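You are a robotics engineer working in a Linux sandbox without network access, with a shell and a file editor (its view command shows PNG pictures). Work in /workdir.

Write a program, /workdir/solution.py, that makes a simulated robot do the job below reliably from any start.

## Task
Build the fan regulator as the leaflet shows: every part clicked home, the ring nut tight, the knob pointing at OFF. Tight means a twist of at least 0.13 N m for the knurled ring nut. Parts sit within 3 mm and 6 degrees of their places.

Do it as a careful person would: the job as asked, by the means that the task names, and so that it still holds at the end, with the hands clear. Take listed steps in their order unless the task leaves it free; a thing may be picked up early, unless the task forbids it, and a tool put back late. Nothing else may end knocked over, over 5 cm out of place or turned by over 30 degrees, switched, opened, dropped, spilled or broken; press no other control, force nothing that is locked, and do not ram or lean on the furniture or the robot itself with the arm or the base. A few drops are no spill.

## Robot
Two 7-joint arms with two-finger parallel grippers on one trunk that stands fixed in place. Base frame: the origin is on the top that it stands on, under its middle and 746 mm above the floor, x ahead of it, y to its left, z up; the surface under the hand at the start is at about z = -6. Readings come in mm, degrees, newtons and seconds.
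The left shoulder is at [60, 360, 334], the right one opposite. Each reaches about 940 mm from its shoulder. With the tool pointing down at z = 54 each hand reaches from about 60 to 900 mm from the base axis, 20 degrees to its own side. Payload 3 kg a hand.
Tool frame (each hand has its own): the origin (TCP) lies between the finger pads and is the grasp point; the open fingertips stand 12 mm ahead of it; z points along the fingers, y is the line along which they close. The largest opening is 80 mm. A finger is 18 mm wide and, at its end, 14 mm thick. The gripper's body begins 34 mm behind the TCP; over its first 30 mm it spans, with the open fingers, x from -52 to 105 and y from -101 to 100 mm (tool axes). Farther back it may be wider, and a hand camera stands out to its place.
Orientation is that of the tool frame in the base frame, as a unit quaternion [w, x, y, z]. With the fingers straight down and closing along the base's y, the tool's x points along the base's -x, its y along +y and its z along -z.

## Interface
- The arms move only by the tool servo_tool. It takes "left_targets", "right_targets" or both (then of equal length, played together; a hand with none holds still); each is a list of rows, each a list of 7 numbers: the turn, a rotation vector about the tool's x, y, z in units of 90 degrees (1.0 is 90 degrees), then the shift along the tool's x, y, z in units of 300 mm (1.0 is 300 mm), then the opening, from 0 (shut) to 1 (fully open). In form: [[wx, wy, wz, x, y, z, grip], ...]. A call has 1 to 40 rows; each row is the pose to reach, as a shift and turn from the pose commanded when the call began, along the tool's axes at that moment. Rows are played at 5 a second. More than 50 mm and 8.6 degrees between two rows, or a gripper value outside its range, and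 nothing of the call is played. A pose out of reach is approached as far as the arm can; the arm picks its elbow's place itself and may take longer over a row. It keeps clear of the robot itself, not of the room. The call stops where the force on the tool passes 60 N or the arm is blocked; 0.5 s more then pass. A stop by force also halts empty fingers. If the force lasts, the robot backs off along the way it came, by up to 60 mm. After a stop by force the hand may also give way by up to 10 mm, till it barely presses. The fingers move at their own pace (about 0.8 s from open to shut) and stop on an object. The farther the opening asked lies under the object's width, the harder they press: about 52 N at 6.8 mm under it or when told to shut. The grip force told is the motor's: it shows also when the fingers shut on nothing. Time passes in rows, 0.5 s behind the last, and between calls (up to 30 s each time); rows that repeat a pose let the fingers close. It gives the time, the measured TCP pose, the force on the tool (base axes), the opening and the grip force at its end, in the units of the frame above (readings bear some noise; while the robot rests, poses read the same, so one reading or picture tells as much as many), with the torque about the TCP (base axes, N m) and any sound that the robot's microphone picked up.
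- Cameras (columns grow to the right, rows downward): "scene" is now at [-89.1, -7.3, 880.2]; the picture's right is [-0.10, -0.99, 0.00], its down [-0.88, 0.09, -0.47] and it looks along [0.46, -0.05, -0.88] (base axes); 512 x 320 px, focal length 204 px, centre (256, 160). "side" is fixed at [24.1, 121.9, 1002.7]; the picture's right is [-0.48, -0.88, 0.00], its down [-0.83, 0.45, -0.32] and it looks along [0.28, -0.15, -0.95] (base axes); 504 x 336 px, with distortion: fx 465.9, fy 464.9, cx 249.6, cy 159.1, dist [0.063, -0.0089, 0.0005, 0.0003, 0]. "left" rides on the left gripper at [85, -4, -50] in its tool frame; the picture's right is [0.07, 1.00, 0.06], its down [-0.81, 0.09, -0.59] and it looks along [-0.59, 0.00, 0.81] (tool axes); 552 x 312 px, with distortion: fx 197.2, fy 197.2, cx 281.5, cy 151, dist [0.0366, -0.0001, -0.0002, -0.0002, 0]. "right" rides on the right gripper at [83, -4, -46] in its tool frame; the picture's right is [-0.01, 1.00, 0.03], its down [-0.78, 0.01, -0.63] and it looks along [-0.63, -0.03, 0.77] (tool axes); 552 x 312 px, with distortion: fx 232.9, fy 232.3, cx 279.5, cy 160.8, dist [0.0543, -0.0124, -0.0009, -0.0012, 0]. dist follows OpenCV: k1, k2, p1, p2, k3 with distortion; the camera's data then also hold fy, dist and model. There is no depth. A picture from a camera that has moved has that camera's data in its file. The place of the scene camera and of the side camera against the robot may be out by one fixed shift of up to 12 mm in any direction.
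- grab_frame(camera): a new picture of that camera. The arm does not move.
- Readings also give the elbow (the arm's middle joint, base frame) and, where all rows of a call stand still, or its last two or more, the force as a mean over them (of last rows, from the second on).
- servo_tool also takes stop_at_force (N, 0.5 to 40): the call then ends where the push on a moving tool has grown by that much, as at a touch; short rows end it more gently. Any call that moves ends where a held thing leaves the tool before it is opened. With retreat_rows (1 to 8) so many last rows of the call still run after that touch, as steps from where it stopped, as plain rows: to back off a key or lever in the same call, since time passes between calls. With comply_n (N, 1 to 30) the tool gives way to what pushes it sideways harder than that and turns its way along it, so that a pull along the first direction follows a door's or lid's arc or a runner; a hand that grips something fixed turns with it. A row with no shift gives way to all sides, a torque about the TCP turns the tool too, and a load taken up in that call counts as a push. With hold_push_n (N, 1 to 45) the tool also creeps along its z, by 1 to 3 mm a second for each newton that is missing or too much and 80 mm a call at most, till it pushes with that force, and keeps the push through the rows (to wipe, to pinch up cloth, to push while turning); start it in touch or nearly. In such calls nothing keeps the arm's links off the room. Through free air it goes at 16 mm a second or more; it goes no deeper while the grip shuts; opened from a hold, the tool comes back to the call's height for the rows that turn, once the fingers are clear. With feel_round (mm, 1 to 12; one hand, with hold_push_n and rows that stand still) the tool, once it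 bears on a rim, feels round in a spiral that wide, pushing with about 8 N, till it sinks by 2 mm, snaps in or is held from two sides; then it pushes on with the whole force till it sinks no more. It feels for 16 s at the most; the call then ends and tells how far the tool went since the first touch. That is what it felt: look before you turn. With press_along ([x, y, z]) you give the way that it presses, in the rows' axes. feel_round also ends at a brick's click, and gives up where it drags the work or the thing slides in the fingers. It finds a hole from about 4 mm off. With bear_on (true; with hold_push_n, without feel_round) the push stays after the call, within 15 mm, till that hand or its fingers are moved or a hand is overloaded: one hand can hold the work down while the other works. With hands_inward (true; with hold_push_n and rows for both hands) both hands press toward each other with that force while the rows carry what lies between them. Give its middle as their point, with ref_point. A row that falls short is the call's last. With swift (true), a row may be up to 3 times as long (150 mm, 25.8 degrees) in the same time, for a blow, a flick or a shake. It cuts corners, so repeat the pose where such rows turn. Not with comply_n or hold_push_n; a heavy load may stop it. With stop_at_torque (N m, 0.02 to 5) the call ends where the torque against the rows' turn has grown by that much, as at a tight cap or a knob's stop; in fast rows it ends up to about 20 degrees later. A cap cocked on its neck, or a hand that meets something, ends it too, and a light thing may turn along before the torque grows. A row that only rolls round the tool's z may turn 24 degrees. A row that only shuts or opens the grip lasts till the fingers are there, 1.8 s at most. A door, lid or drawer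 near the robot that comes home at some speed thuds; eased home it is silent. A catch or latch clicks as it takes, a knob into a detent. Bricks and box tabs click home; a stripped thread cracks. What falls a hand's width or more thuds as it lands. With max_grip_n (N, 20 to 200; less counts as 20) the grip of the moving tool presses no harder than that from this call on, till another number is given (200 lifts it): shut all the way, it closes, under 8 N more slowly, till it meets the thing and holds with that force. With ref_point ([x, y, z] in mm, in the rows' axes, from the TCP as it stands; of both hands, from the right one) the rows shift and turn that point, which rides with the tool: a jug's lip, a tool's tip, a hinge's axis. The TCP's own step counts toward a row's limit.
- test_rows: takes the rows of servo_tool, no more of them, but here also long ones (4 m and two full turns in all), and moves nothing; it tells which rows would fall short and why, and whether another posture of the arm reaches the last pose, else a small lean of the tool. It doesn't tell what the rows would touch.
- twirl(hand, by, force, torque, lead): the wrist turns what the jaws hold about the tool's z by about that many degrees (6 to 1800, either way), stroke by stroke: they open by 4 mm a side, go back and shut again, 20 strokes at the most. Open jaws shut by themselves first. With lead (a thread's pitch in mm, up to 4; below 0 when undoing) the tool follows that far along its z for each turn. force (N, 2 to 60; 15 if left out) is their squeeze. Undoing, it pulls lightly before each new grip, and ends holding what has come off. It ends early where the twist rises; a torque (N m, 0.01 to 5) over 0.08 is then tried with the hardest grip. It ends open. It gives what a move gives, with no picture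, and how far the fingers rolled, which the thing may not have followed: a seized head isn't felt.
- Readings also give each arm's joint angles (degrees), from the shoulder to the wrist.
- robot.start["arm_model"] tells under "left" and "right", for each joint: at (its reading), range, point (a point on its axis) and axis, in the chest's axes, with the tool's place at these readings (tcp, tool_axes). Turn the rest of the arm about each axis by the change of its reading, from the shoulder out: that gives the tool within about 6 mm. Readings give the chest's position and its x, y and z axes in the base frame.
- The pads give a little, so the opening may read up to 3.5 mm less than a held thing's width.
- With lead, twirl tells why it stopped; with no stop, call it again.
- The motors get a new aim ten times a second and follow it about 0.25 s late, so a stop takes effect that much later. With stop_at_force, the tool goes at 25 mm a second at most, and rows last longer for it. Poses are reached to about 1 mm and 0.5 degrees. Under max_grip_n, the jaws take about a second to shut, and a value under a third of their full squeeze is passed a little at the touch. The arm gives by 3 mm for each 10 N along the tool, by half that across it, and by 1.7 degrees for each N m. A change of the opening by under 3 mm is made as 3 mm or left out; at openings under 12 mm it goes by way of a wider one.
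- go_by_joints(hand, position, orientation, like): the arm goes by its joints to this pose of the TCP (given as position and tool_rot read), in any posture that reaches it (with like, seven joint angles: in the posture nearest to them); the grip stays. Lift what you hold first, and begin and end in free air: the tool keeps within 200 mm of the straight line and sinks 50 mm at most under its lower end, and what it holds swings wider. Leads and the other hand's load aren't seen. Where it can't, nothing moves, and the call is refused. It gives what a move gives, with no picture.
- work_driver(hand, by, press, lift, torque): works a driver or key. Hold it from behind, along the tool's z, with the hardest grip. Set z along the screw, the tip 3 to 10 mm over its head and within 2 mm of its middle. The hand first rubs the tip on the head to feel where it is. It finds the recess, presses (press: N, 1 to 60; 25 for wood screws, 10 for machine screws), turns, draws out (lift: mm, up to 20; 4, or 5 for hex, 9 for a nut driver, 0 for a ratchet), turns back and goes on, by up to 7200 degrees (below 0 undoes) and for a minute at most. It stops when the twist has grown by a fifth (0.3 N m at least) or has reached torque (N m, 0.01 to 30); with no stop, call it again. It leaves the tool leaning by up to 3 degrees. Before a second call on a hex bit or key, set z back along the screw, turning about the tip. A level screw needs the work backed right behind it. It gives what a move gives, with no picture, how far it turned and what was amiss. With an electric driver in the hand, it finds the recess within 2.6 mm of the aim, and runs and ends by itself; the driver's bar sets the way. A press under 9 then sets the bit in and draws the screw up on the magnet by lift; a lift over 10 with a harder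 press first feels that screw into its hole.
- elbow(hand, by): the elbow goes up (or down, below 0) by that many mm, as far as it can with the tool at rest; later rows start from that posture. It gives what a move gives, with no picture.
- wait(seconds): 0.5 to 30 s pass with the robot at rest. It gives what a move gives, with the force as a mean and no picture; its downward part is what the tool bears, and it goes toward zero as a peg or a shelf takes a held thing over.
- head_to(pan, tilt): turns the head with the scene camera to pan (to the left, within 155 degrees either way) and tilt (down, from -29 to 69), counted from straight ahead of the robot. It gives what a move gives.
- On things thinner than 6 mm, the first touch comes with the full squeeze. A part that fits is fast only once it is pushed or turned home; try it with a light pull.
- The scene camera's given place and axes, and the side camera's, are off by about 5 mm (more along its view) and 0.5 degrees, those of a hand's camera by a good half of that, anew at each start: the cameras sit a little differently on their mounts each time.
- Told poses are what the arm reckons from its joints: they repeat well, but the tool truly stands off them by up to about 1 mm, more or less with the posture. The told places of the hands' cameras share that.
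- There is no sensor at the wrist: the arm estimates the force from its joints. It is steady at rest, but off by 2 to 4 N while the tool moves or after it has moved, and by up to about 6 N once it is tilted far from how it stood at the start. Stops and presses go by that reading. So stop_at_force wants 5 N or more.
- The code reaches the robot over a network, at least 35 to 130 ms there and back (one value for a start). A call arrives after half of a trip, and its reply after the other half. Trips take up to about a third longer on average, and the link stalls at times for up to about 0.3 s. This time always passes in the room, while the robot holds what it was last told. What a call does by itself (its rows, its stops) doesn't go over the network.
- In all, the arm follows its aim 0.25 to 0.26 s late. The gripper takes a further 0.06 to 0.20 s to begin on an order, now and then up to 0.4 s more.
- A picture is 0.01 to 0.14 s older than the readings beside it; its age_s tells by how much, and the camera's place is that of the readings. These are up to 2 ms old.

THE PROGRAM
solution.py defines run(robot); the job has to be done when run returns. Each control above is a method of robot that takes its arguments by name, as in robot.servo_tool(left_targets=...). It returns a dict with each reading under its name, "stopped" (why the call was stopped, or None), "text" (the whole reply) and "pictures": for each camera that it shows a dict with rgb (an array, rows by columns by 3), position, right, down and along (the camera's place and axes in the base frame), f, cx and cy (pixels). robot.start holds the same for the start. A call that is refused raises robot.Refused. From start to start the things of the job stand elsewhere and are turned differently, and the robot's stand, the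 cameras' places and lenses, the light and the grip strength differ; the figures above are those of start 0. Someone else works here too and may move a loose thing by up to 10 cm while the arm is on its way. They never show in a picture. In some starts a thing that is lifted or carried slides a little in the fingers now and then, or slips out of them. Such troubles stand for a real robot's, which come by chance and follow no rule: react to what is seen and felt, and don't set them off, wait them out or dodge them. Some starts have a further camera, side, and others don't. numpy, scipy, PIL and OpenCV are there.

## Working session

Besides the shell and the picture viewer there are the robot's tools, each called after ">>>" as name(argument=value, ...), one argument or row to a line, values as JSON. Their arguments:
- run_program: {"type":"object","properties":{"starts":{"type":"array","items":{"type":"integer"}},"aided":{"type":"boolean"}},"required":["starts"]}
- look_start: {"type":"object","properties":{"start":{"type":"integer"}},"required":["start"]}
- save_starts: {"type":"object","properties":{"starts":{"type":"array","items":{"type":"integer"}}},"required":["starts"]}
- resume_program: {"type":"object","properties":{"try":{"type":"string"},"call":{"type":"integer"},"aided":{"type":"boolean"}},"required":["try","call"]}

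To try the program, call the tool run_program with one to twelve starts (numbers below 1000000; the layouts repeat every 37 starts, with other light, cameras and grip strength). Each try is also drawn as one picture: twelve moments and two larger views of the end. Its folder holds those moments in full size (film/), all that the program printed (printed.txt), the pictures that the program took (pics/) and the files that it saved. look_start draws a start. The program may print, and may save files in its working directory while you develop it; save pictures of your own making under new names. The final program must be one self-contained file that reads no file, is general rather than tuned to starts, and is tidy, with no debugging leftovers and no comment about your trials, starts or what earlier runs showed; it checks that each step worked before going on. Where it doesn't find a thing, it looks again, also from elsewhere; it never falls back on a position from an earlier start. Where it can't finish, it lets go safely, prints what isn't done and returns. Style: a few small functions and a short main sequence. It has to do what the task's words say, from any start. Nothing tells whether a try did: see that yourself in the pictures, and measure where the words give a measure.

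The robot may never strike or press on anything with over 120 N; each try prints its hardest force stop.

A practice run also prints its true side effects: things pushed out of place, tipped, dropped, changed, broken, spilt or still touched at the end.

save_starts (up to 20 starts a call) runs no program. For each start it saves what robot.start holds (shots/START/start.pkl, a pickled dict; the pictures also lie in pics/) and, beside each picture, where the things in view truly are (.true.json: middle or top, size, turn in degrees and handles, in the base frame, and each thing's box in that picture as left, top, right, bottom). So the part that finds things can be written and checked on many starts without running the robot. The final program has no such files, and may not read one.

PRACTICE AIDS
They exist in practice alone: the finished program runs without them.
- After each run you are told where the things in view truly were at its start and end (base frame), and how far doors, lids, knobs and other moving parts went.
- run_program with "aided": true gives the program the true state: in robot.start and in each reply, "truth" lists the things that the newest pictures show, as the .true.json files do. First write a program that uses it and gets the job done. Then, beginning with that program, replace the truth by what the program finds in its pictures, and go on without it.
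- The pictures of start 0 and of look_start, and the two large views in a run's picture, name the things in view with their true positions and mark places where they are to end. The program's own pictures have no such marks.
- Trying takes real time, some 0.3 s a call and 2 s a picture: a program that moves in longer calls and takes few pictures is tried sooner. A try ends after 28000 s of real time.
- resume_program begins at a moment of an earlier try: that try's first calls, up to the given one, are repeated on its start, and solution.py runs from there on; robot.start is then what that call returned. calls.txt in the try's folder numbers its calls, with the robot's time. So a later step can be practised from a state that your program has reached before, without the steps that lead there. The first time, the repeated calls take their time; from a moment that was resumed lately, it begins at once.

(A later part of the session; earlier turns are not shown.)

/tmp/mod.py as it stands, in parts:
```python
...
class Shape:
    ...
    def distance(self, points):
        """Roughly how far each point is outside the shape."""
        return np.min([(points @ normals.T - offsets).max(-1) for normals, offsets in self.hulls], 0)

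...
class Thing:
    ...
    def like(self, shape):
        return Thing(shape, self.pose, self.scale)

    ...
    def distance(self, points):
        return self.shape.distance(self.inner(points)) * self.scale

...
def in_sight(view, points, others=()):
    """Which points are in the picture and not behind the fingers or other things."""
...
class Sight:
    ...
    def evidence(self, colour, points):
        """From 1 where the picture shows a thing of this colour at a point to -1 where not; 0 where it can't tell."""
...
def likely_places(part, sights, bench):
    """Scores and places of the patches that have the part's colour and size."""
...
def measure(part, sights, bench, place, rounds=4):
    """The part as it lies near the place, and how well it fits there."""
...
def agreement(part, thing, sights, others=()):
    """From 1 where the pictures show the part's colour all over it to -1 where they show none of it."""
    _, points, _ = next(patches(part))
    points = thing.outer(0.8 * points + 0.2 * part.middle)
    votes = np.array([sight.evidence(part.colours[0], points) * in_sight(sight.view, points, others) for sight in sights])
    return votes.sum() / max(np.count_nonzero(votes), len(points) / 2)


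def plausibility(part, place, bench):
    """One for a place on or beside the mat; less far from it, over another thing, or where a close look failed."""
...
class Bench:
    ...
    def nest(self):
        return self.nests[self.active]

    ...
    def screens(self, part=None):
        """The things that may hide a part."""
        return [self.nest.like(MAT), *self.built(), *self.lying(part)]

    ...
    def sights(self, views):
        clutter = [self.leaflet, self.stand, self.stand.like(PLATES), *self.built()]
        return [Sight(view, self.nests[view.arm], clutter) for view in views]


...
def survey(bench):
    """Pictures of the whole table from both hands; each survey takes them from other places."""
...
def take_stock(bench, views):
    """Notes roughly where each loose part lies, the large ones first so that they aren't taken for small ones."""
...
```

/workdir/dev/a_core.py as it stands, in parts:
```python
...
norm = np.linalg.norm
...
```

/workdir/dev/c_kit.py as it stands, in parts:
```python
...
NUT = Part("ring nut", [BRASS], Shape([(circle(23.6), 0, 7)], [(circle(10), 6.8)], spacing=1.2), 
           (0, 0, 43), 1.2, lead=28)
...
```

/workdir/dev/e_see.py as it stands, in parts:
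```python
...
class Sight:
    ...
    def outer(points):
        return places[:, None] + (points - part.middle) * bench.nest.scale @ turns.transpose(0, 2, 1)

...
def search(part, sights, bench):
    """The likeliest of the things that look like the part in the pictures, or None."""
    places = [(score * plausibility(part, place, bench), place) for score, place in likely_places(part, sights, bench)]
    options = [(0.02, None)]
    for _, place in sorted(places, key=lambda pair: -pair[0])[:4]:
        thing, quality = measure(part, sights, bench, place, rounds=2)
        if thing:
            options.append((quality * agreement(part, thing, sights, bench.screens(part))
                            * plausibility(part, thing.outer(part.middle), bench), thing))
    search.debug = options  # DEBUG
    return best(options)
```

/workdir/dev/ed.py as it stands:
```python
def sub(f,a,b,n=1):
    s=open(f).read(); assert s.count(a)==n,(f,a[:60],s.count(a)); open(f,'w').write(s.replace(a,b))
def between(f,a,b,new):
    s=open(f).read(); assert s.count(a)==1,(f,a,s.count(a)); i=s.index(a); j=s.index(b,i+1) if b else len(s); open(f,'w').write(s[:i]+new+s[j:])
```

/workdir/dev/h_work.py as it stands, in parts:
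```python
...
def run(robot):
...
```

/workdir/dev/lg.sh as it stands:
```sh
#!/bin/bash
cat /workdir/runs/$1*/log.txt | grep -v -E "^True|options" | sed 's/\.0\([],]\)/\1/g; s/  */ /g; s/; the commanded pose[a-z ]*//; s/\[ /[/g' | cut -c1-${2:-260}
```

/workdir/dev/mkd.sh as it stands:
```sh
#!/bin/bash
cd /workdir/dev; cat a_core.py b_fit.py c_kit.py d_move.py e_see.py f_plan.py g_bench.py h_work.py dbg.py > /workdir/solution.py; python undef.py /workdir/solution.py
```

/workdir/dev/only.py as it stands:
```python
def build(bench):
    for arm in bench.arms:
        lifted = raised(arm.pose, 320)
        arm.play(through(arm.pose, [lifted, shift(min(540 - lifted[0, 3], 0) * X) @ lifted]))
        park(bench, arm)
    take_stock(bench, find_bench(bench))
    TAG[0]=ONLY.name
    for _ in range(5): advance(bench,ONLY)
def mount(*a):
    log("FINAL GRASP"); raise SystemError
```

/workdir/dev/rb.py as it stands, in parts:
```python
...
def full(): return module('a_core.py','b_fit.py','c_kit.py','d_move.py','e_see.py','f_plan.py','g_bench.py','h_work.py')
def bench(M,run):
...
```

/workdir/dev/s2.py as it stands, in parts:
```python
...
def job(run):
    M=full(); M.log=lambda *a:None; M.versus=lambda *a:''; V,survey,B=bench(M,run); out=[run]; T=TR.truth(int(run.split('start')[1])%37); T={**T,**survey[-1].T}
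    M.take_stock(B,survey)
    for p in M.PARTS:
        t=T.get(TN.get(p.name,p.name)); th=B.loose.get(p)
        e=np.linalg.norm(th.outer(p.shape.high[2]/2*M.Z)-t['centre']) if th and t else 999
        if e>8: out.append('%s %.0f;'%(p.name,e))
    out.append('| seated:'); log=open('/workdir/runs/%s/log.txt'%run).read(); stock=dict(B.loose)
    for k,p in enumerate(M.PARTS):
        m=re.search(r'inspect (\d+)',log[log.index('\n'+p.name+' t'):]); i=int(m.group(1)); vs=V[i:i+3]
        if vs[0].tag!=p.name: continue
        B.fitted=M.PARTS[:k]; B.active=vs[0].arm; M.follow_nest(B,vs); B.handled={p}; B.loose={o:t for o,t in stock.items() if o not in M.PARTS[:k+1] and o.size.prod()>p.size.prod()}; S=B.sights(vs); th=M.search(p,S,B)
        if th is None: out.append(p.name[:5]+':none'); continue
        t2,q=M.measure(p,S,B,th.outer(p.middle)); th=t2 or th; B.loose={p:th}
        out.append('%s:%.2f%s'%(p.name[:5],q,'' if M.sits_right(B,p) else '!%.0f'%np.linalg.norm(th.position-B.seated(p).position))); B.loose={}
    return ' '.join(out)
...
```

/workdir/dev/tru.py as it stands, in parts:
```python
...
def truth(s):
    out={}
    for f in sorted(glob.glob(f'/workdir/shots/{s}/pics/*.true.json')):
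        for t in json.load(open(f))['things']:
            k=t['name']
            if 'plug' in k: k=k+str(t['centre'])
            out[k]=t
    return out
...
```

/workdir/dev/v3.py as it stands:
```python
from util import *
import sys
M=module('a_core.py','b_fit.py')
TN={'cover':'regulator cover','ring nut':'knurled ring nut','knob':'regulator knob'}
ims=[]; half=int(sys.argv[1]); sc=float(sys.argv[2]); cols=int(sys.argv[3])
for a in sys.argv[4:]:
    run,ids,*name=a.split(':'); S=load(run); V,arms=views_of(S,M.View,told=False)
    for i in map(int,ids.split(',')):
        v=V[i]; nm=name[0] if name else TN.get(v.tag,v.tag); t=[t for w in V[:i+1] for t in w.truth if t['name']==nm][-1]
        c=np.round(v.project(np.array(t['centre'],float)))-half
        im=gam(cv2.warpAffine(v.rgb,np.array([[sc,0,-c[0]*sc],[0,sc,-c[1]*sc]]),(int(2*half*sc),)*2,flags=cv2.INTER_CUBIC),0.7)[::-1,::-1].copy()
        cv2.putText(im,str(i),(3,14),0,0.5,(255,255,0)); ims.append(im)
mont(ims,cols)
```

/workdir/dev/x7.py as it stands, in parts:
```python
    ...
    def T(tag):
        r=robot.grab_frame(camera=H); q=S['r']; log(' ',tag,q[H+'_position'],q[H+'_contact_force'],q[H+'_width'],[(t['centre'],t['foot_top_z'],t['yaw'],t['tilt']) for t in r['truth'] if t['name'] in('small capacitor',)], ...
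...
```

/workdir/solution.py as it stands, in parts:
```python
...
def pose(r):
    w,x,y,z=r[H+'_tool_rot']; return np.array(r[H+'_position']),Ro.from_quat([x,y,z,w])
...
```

```bash
cd /workdir/dev; export OMP_NUM_THREADS=1; cat > s4.py <<'E'
from rb import *
import glob,multiprocessing as mp,re
np.set_printoptions(precision=2,suppress=True)
def job(run):
    M=full(); M.log=lambda *a:None; M.versus=lambda *a:''; V,survey,B=bench(M,run); out=[run]; T=TR.truth(int(run.split('start')[1])%37); T={**T,**V[-1].T,**survey[-1].T}
    M.take_stock(B,survey); p=M.NUT; S=B.sights(survey); c=np.array(T['knurled ring nut']['centre'])
    pl=sorted([(s*M.plausibility(p,x,B),s,x) for s,x in M.likely_places(p,S,B)],key=lambda a:-a[0])
    for s1,s,x in pl[:6]:
        th,q=M.measure(p,S,B,x,rounds=2)
        out.append('\n   %.2f %.2f %s d%.0f beyond %.0f q%.2f a%.2f pl%.2f'%(s1,s,x.round(),np.linalg.norm(x-c),B.nest.like(M.MAT).distance(x),q,M.agreement(p,th,S,B.screens(p)) if th else 0,M.plausibility(p,x,B)))
    out.append('\n   true %s sees %s ev %s'%(c,[int(M.in_sight(s.view,c[None])[0]) for s in S],np.array([s.evidence(M.BRASS,c+np.array([[8,0,3],[0,8,3],[-8,0,3],[0,-8,3]])).mean() for s in S])))
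    return ' '.join(out)
if __name__=='__main__':
    runs=sorted(d.split('/')[-1] for a in sys.argv[1:] for d in glob.glob('/workdir/runs/%s'%a))
    with mp.Pool(2) as P:
        for o in P.imap(job,runs): print(o,flush=True)
E
python s4.py '038*' 039_start8 030_start17 039_start26; python v3.py 40 4 4 '038_start45:1,2:knurled ring nut' '038_start8:1,2:knurled ring nut' '038_start45:20,21,22:yellow link plug' '038_start45:62:knurled ring nut'
```

```text
030_start17 
   0.14 0.14 [ 294. -177.   -0.] d5 beyond 6 q0.36 a0.06 pl1.00 
   0.14 0.46 [210. 450.  11.] d632 beyond 6 q0.57 a0.05 pl0.30 
   0.08 0.27 [183. 135.  -0.] d331 beyond 33 q0.38 a0.37 pl0.30 
   0.04 0.32 [ 294. -348.   -0.] d171 beyond 175 q0.41 a0.67 pl0.14 
   0.02 0.33 [ 348. -387.   -0.] d217 beyond 223 q0.71 a1.00 pl0.05 
   0.02 0.21 [195. 678.  -0.] d860 beyond 202 q0.77 a1.00 pl0.08 
   true [ 292. -177.    4.] sees [1, 1, 1, 1, 0, 0, 1, 1] ev [ 0.39  0.7  -0.58 -0.25  0.    0.   -0.88 -0.68]
038_start45 
   0.22 0.22 [ 108. -249.   -4.] d3 beyond 27 q0.54 a0.38 pl1.00 
   0.15 0.50 [255.  99.   8.] d380 beyond 6 q0.46 a-0.38 pl0.30 
   0.08 0.29 [303. 516.  -4.] d792 beyond 142 q0.76 a1.00 pl0.26 
   0.05 0.29 [ 171. -450.   -4.] d209 beyond 160 q0.54 a0.57 pl0.18 
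   0.03 0.12 [354. 516.  -4.] d806 beyond 153 q0.46 a0.10 pl0.21 
   0.02 0.13 [390. 519.  -4.] d820 beyond 164 q0.41 a0.11 pl0.17 
   true [ 107. -251.   -6.] sees [0, 1, 1, 0, 0, 0, 0, 0] ev [0.   0.5  0.71 0.   0.   0.   0.   0.  ]
038_start8 
   0.33 0.33 [ 108. -249.   -4.] d3 beyond 28 q0.61 a0.59 pl1.00 
   0.15 0.49 [255.  99.   8.] d380 beyond 6 q0.70 a0.00 pl0.30 
   0.08 0.30 [306. 516.  -4.] d792 beyond 144 q0.76 a1.00 pl0.25 
   0.04 0.25 [ 171. -450.   -4.] d209 beyond 162 q0.55 a0.54 pl0.18 
   0.04 0.14 [261.  21.   8.] d313 beyond 6 q0.00 a0.00 pl0.30 
   0.02 0.32 [312. 585.  -4.] d861 beyond 212 q0.76 a1.00 pl0.06 
   true [ 107. -251.   -6.] sees [0, 1, 1, 0, 0, 0, 1, 0] ev [0.   0.5  0.75 0.   0.   0.   0.55 0.  ]
038_start82 
   0.33 0.33 [ 108. -249.   -4.] d3 beyond 28 q0.61 a0.59 pl1.00 
   0.15 0.49 [255.  99.   8.] d380 beyond 6 q0.70 a0.00 pl0.30 
   0.08 0.30 [306. 516.  -4.] d792 beyond 144 q0.76 a1.00 pl0.25 
   0.04 0.25 [ 171. -450.   -4.] d209 beyond 162 q0.55 a0.54 pl0.18 
   0.04 0.14 [261.  21.   8.] d313 beyond 6 q0.00 a0.00 pl0.30 
   0.02 0.32 [312. 585.  -4.] d861 beyond 212 q0.76 a1.00 pl0.06 
   true [ 107. -251.   -6.] sees [0, 1, 1, 0, 0, 0, 1, 0] ev [0.   0.5  0.75 0.   0.   0.   0.55 0.  ]
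039_start26 
   0.46 0.46 [ 216. -396.    3.] d2 beyond 27 q0.73 a1.00 pl1.00 
   0.15 0.51 [456. 240.  15.] d680 beyond 6 q0.43 a0.02 pl0.30 
   0.05 0.16 [300. 183.  15.] d585 beyond 6 q0.31 a-0.61 pl0.30 
   0.04 0.26 [ 114. -522.    3.] d162 beyond 171 q0.81 a1.00 pl0.15 
   0.03 0.30 [405. 495.   3.] d911 beyond 193 q0.44 a0.58 pl0.09 
   0.02 0.27 [ 186. -567.    3.] d174 beyond 200 q0.82 a0.99 pl0.08 
   true [ 216. -396.    1.] sees [0, 1, 1, 0, 0, 0, 0, 0] ev [0. 1. 1. 0. 0. 0. 0. 0.]
039_start8 
   0.36 0.36 [ 108. -249.   -3.] d4 beyond 28 q0.71 a0.77 pl1.00 
   0.15 0.50 [255.  99.   8.] d380 beyond 6 q0.43 a0.00 pl0.30 
   0.09 0.34 [306. 516.  -3.] d792 beyond 143 q0.56 a0.78 pl0.26 
   0.04 0.13 [261.  30.   8.] d321 beyond 6 q0.51 a0.35 pl0.30 
   0.04 0.19 [ 171. -447.   -3.] d206 beyond 158 q0.61 a0.71 pl0.19 
   0.03 0.13 [363. 516.  -3.] d809 beyond 156 q0.00 a0.00 pl0.20 
   true [ 107. -251.   -6.] sees [0, 1, 1, 0, 0, 0, 0, 0] ev [0.   0.85 0.7  0.   0.   0.   0.   0.  ]
```

View /workdir/dev/m.png

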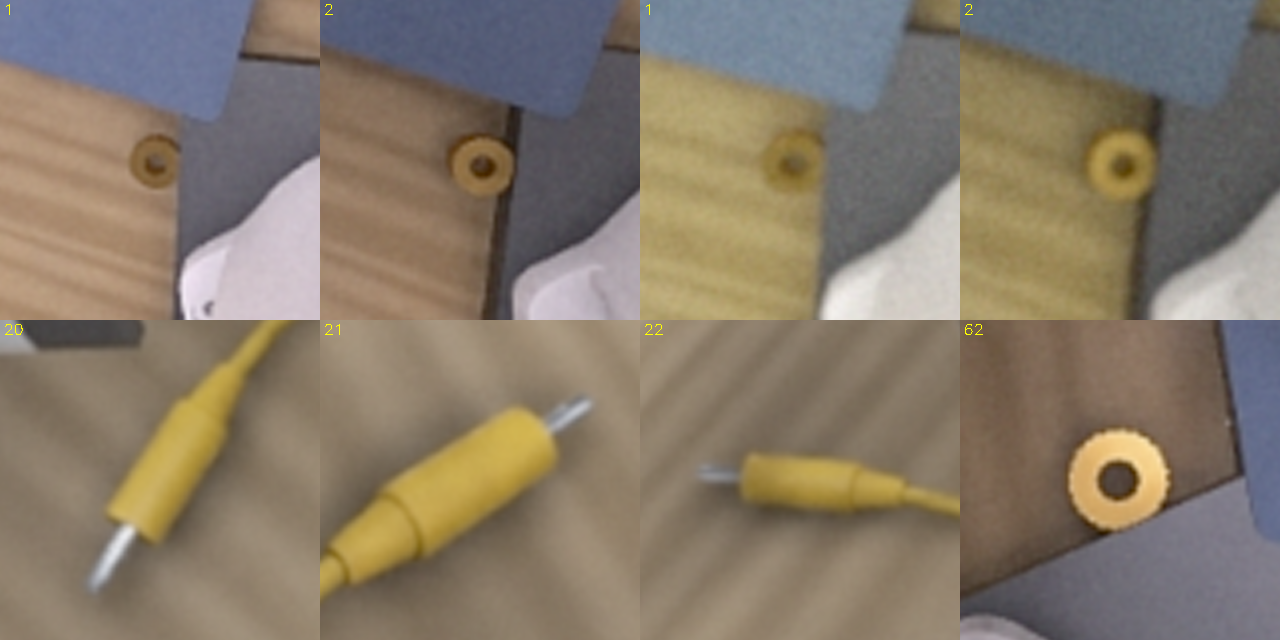

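```bash
cd /workdir/dev; export OMP_NUM_THREADS=1; python - <<'E'
from ed import *
sub('e_see.py','''            options.append((quality * agreement(part, thing, sights, bench.screens(part))
                            * plausibility(part, thing.outer(part.middle), bench), thing))
''','''            on_edge = part is NUT and abs(thing.pose[2, 2]) < 0.7
            options.append((quality * (agreement(part, thing, sights, bench.screens(part)) + 0.2)
                            * plausibility(part, thing.outer(part.middle), bench) * 0.4 ** on_edge, thing))
''')
s=open('s2.py').read(); i=s.index("    out.append('| seated"); j=s.index("    return ' '"); open('s5.py','w').write(s[:i]+s[j:])
E
time python s5.py '03[089]'; ./mkd.sh; cat only.py >> ../solution.py; echo "ONLY=SWITCH" >> ../solution.py
```

```text
030_start10
030_start14
030_start15
030_start16
030_start17 medium capacitor 12;
030_start18
030_start19
030_start2
030_start4
030_start5
030_start6
030_start8
038_start45
038_start8
038_start82
039_start10
039_start20
039_start21
039_start22
039_start23
039_start24
039_start25
039_start26
039_start27
039_start28
039_start6
039_start8
unused __getattr__
unused os
real	6m1.115s
user	9m7.572s
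sys	0m7.484s
```

>>> run_program(
  starts=[25,15,62,6],
  aided=true,
)

```text
start 25: the program ran to its end; ended at 238 s after 139 calls; force stops 0; side effects: fr switch is still touched; picture: runs/044_start25/film.png
truly, at the start (base frame, mm): dial plate middle [393.0, -255.0, 24.0], turned 25.0 degrees; circuit board middle [369.0, 219.0, 24.0], turned 94.0 degrees; rotary switch middle [302.0, 277.0, 23.0], turned -19.0 degrees; large capacitor middle [217.0, 261.0, 16.0], turned 32.0 degrees; medium capacitor middle [308.0, -276.0, 15.0], turned 150.0 degrees; small capacitor middle [456.0, 172.0, 3.0], turned 65.0 degrees; ceramic resistor middle [182.0, -177.0, 3.0], turned 13.0 degrees; terminal block middle [435.0, -2.0, 15.0], turned 7.0 degrees; regulator cover middle [348.0, -152.0, 27.0], turned 178.0 degrees; knurled ring nut middle [210.0, -337.0, 2.0], turned -20.0 degrees; regulator knob middle [230.0, -59.0, 19.0], turned 132.0 degrees; fan regulator leaflet middle [589.0, 66.0, 132.0], turned -91.0 degrees; yellow link lead middle [305.0, -526.0, 3.0]; regulator base middle [337.0, 12.0, 20.0], turned -89.0 degrees; yellow link plug middle [230.0, -532.0, 4.0], turned 92.0 degrees; regulator kit board middle [327.0, 12.0, 10.0], turned -89.0 degrees
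truly, at the end (base frame, mm): dial plate middle [393.0, -255.0, 24.0], turned 25.0 degrees; circuit board middle [369.0, 219.0, 24.0], turned 94.0 degrees; rotary switch middle [266.0, 165.0, 34.0], turned 60.0 degrees; large capacitor middle [217.0, 261.0, 16.0], turned 32.0 degrees; medium capacitor middle [308.0, -276.0, 15.0], turned 150.0 degrees; small capacitor middle [456.0, 172.0, 3.0], turned 65.0 degrees; ceramic resistor middle [182.0, -177.0, 3.0], turned 13.0 degrees; terminal block middle [435.0, -2.0, 15.0], turned 7.0 degrees; regulator cover middle [348.0, -152.0, 27.0], turned 178.0 degrees; knurled ring nut middle [210.0, -337.0, 2.0], turned -20.0 degrees; regulator knob middle [230.0, -59.0, 19.0], turned 132.0 degrees; regulator kit board middle [327.0, 12.0, 10.0], turned -89.0 degrees; regulator base middle [337.0, 12.0, 20.0], turned -89.0 degrees; fan regulator leaflet middle [589.0, 66.0, 132.0], turned -91.0 degrees; yellow link lead middle [244.0, 553.0, 1.0]
EXC

start 15: the program ran to its end; ended at 260 s after 162 calls; force stops 0; side effects: fr switch is still touched; picture: runs/044_start15/film.png
truly, at the start (base frame, mm): dial plate middle [358.0, -283.0, 18.0], turned 4.0 degrees; circuit board middle [435.0, 181.0, 19.0], turned -88.0 degrees; rotary switch middle [412.0, 333.0, 3.0], turned -7.0 degrees; large capacitor middle [419.0, 276.0, 10.0], turned 139.0 degrees; medium capacitor middle [504.0, -67.0, -2.0], turned -90.0 degrees; small capacitor middle [502.0, 31.0, -3.0], turned -4.0 degrees; ceramic resistor middle [284.0, 43.0, 9.0], turned -153.0 degrees; terminal block middle [263.0, -104.0, 10.0], turned 135.0 degrees; regulator cover middle [341.0, -163.0, 21.0], turned 38.0 degrees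; knurled ring nut middle [183.0, -350.0, -3.0], turned -6.0 degrees; regulator knob middle [231.0, -116.0, 13.0], turned 81.0 degrees; fan regulator leaflet middle [622.0, -44.0, 126.0], turned -102.0 degrees; regulator base middle [364.0, -14.0, 14.0], turned -101.0 degrees; regulator kit board middle [355.0, -12.0, 5.0], turned -101.0 degrees; yellow link lead middle [259.0, -534.0, -4.0]
truly, at the end (base frame, mm): dial plate middle [358.0, -283.0, 18.0], turned 4.0 degrees; circuit board middle [435.0, 181.0, 19.0], turned -88.0 degrees; rotary switch middle [354.0, 120.0, 29.0], turned -30.0 degrees; large capacitor middle [419.0, 276.0, 10.0], turned 139.0 degrees; medium capacitor middle [504.0, -67.0, -2.0], turned -90.0 degrees; small capacitor middle [502.0, 31.0, -3.0], turned -4.0 degrees; ceramic resistor middle [284.0, 43.0, 9.0], turned -153.0 degrees; terminal block middle [263.0, -104.0, 10.0], turned 135.0 degrees; regulator cover middle [341.0, -163.0, 21.0], turned 38.0 degrees; knurled ring nut middle [183.0, -350.0, -3.0], turned -6.0 degrees; regulator knob middle [231.0, -116.0, 13.0], turned 81.0 degrees; regulator base middle [364.0, -14.0, 14.0], turned -101.0 degrees; regulator kit board middle [355.0, -12.0, 5.0], turned -101.0 degrees; fan regulator leaflet middle [622.0, -44.0, 126.0], turned -102.0 degrees; yellow link lead middle [359.0, 508.0, -2.0]
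EXC

start 62: the program ran to its end; ended at 224 s after 136 calls; force stops 0; side effects: fr switch is still touched; picture: runs/044_start62/film.png
truly, at the start (base frame, mm): dial plate middle [393.0, -256.0, 24.0], turned 25.0 degrees; circuit board middle [369.0, 219.0, 24.0], turned 94.0 degrees; rotary switch middle [302.0, 276.0, 23.0], turned -19.0 degrees; large capacitor middle [217.0, 261.0, 16.0], turned 32.0 degrees; medium capacitor middle [308.0, -276.0, 15.0], turned 150.0 degrees; small capacitor middle [456.0, 172.0, 3.0], turned 65.0 degrees; ceramic resistor middle [182.0, -177.0, 3.0], turned 13.0 degrees; terminal block middle [435.0, -2.0, 15.0], turned 7.0 degrees; regulator cover middle [348.0, -152.0, 27.0], turned 178.0 degrees; knurled ring nut middle [209.0, -337.0, 2.0], turned -20.0 degrees; regulator knob middle [230.0, -59.0, 19.0], turned 132.0 degrees; fan regulator leaflet middle [589.0, 66.0, 132.0], turned -91.0 degrees; regulator base middle [337.0, 12.0, 20.0], turned -89.0 degrees; regulator kit board middle [327.0, 12.0, 10.0], turned -89.0 degrees; yellow link lead middle [305.0, -526.0, 3.0]; yellow link plug middle [230.0, -532.0, 4.0], turned 92.0 degrees
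truly, at the end (base frame, mm): dial plate middle [393.0, -256.0, 24.0], turned 25.0 degrees; circuit board middle [369.0, 219.0, 24.0], turned 94.0 degrees; rotary switch middle [267.0, 165.0, 34.0], turned 59.0 degrees; large capacitor middle [217.0, 261.0, 16.0], turned 32.0 degrees; medium capacitor middle [308.0, -276.0, 15.0], turned 150.0 degrees; small capacitor middle [456.0, 172.0, 3.0], turned 65.0 degrees; ceramic resistor middle [182.0, -177.0, 3.0], turned 13.0 degrees; terminal block middle [435.0, -2.0, 15.0], turned 7.0 degrees; regulator cover middle [348.0, -152.0, 27.0], turned 178.0 degrees; knurled ring nut middle [209.0, -337.0, 2.0], turned -20.0 degrees; regulator knob middle [230.0, -59.0, 19.0], turned 132.0 degrees; regulator kit board middle [327.0, 12.0, 10.0], turned -89.0 degrees; regulator base middle [337.0, 12.0, 20.0], turned -89.0 degrees; fan regulator leaflet middle [589.0, 66.0, 132.0], turned -91.0 degrees
EXC

start 6: the program ran to its end; ended at 235 s after 132 calls; force stops 0; side effects: fr switch is still touched; picture: runs/044_start6/film.png
truly, at the start (base frame, mm): dial plate middle [362.0, -90.0, 19.0], turned -165.0 degrees; circuit board middle [347.0, 386.0, 20.0], turned -72.0 degrees; rotary switch middle [238.0, 340.0, 18.0], turned 46.0 degrees; large capacitor middle [351.0, 501.0, 11.0], turned 39.0 degrees; medium capacitor middle [373.0, 270.0, 10.0], turned 173.0 degrees; small capacitor middle [378.0, 303.0, 9.0], turned -112.0 degrees; ceramic resistor middle [192.0, 11.0, 10.0], turned 173.0 degrees; regulator cover middle [361.0, 60.0, 22.0], turned 4.0 degrees; knurled ring nut middle [177.0, -98.0, -2.0], turned -88.0 degrees; regulator knob middle [149.0, 36.0, 3.0],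 turned 165.0 degrees; fan regulator leaflet middle [557.0, 176.0, 127.0], turned -91.0 degrees; regulator base middle [309.0, 181.0, 15.0], turned -89.0 degrees
truly, at the end (base frame, mm): dial plate middle [362.0, -90.0, 19.0], turned -165.0 degrees; circuit board middle [347.0, 386.0, 20.0], turned -72.0 degrees; rotary switch middle [261.0, -65.0, 30.0], turned -59.0 degrees; large capacitor middle [351.0, 501.0, 11.0], turned 38.0 degrees; medium capacitor middle [373.0, 270.0, 10.0], turned 174.0 degrees; small capacitor middle [378.0, 303.0, 9.0], turned -112.0 degrees; ceramic resistor middle [192.0, 11.0, 10.0], turned 174.0 degrees; regulator cover middle [361.0, 60.0, 22.0], turned 4.0 degrees; knurled ring nut middle [177.0, -98.0, -2.0], turned -88.0 degrees; regulator knob middle [149.0, 36.0, 3.0], turned 165.0 degrees; regulator kit board middle [300.0, 181.0, 6.0], turned -89.0 degrees; regulator base middle [309.0, 181.0, 15.0], turned -89.0 degrees; yellow link lead middle [264.0, -350.0, -4.0]; fan regulator leaflet middle [557.0, 176.0, 127.0], turned -91.0 degrees
EXC
```

```bash
cd /workdir/dev; for s in 25 15 62 6; do ./lg.sh 044_start$s 150 | grep -E "^mat|locate|picked|FAILED|put down|FINAL"; echo; done
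```

```text
mat q0.54 [335.93 13.56 12.88] leaflet q0.53 [587.87 68.01 173.42] [[589, 66, 132], -91, 0, [-1, 264]]
 locate ['r20', 'r22'] q0.65 a0.94 err [-0.4 -0.2 -0.6] tilt 90/90
 picked right tilt 15->50 cost -2.6 w 28.4/28.3 t192 call 113
 locate ['r23', 'r25'] q0.59 a0.69 err [0.3 -0.4 -0. ] tilt 0/0 yaw -0
 picked right tilt 1->0 cost -7.9 FINAL w 27.4/28.3 t237 call 139
FINAL GRASP
 log("FINAL GRASP"); raise SystemError

mat q0.46 [364.37 -12.41 4.17] leaflet q0.44 [622.6 -44.77 164.75] [[622, -44, 126], -102, 0, [-6, 259]]
 locate ['l20', 'l22'] q0.54 a0.95 err [0.4 0.3 -0.3] tilt 108/107
 picked left tilt 25->50 cost 1.5 w 26.9/28.1 t213 call 130
 locate ['l23', 'l25'] q0.57 a0.71 err [0.3 -0.6 -1.1] tilt 0/0 yaw -180
 picked left tilt 0->-0 cost -7.9 FINAL w 27.2/28.1 t260 call 162
FINAL GRASP
 log("FINAL GRASP"); raise SystemError

mat q0.42 [331.09 10.81 20.77] leaflet q0.38 [585.7 68.23 181.36] [[589, 66, 132], -91, 0, [-1, 264]]
 locate ['r20', 'r22'] q0.56 a0.79 err [-1.3 0.2 -2. ] tilt 90/90
 picked right tilt 15->50 cost -2.6 w 28.4/28.3 t180 call 110
 locate ['r23', 'r25'] q0.57 a0.68 err [-1. -0.5 -1.2] tilt 0/0 yaw -0
 picked right tilt 0->0 cost -7.9 FINAL w 27.3/28.3 t223 call 136
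FINAL GRASP
 log("FINAL GRASP"); raise SystemError

mat q0.42 [311.5 183.78 -2.43] leaflet q0.61 [561. 176.7 158.12] [[557, 176, 127], -91, 0, [-6, 260]]
 locate ['l19', 'l21'] q0.65 a0.93 err [-0.8 -0.1 -0.9] tilt 90/90
 picked left tilt 50->-25 cost -3.1 w 28.2/28.1 t175 call 102
 locate ['l22', 'l24'] q0.60 a0.66 err [-0.2 0.2 -0.9] tilt 0/0 yaw -0
 picked right tilt 0->-0 cost -7.9 FINAL w 27.3/28.1 t235 call 132
FINAL GRASP
 log("FINAL GRASP"); raise SystemError
mat q0.42 [331.09 10.81 20.77] leaflet q0.38 [585.7 68.23 181.36] [[589, 66, 132], -91, 0, [-1, 264]]
 locate ['r20', 'r22'] q0.56 a0.79 err [-1.3 0.2 -2. ] tilt 90/90
 picked right tilt 15->50 cost -2.6 w 28.4/28.3 t180 call 110
 locate ['r23', 'r25'] q0.57 a0.68 err [-1. -0.5 -1.2] tilt 0/0 yaw -0
 picked right tilt 0->0 cost -7.9 FINAL w 27.3/28.3 t223 call 136
FINAL GRASP
 log("FINAL GRASP"); raise SystemError
```

```bash
cd /workdir/dev; ./mkd.sh
```

```text
unused __getattr__
unused os
```

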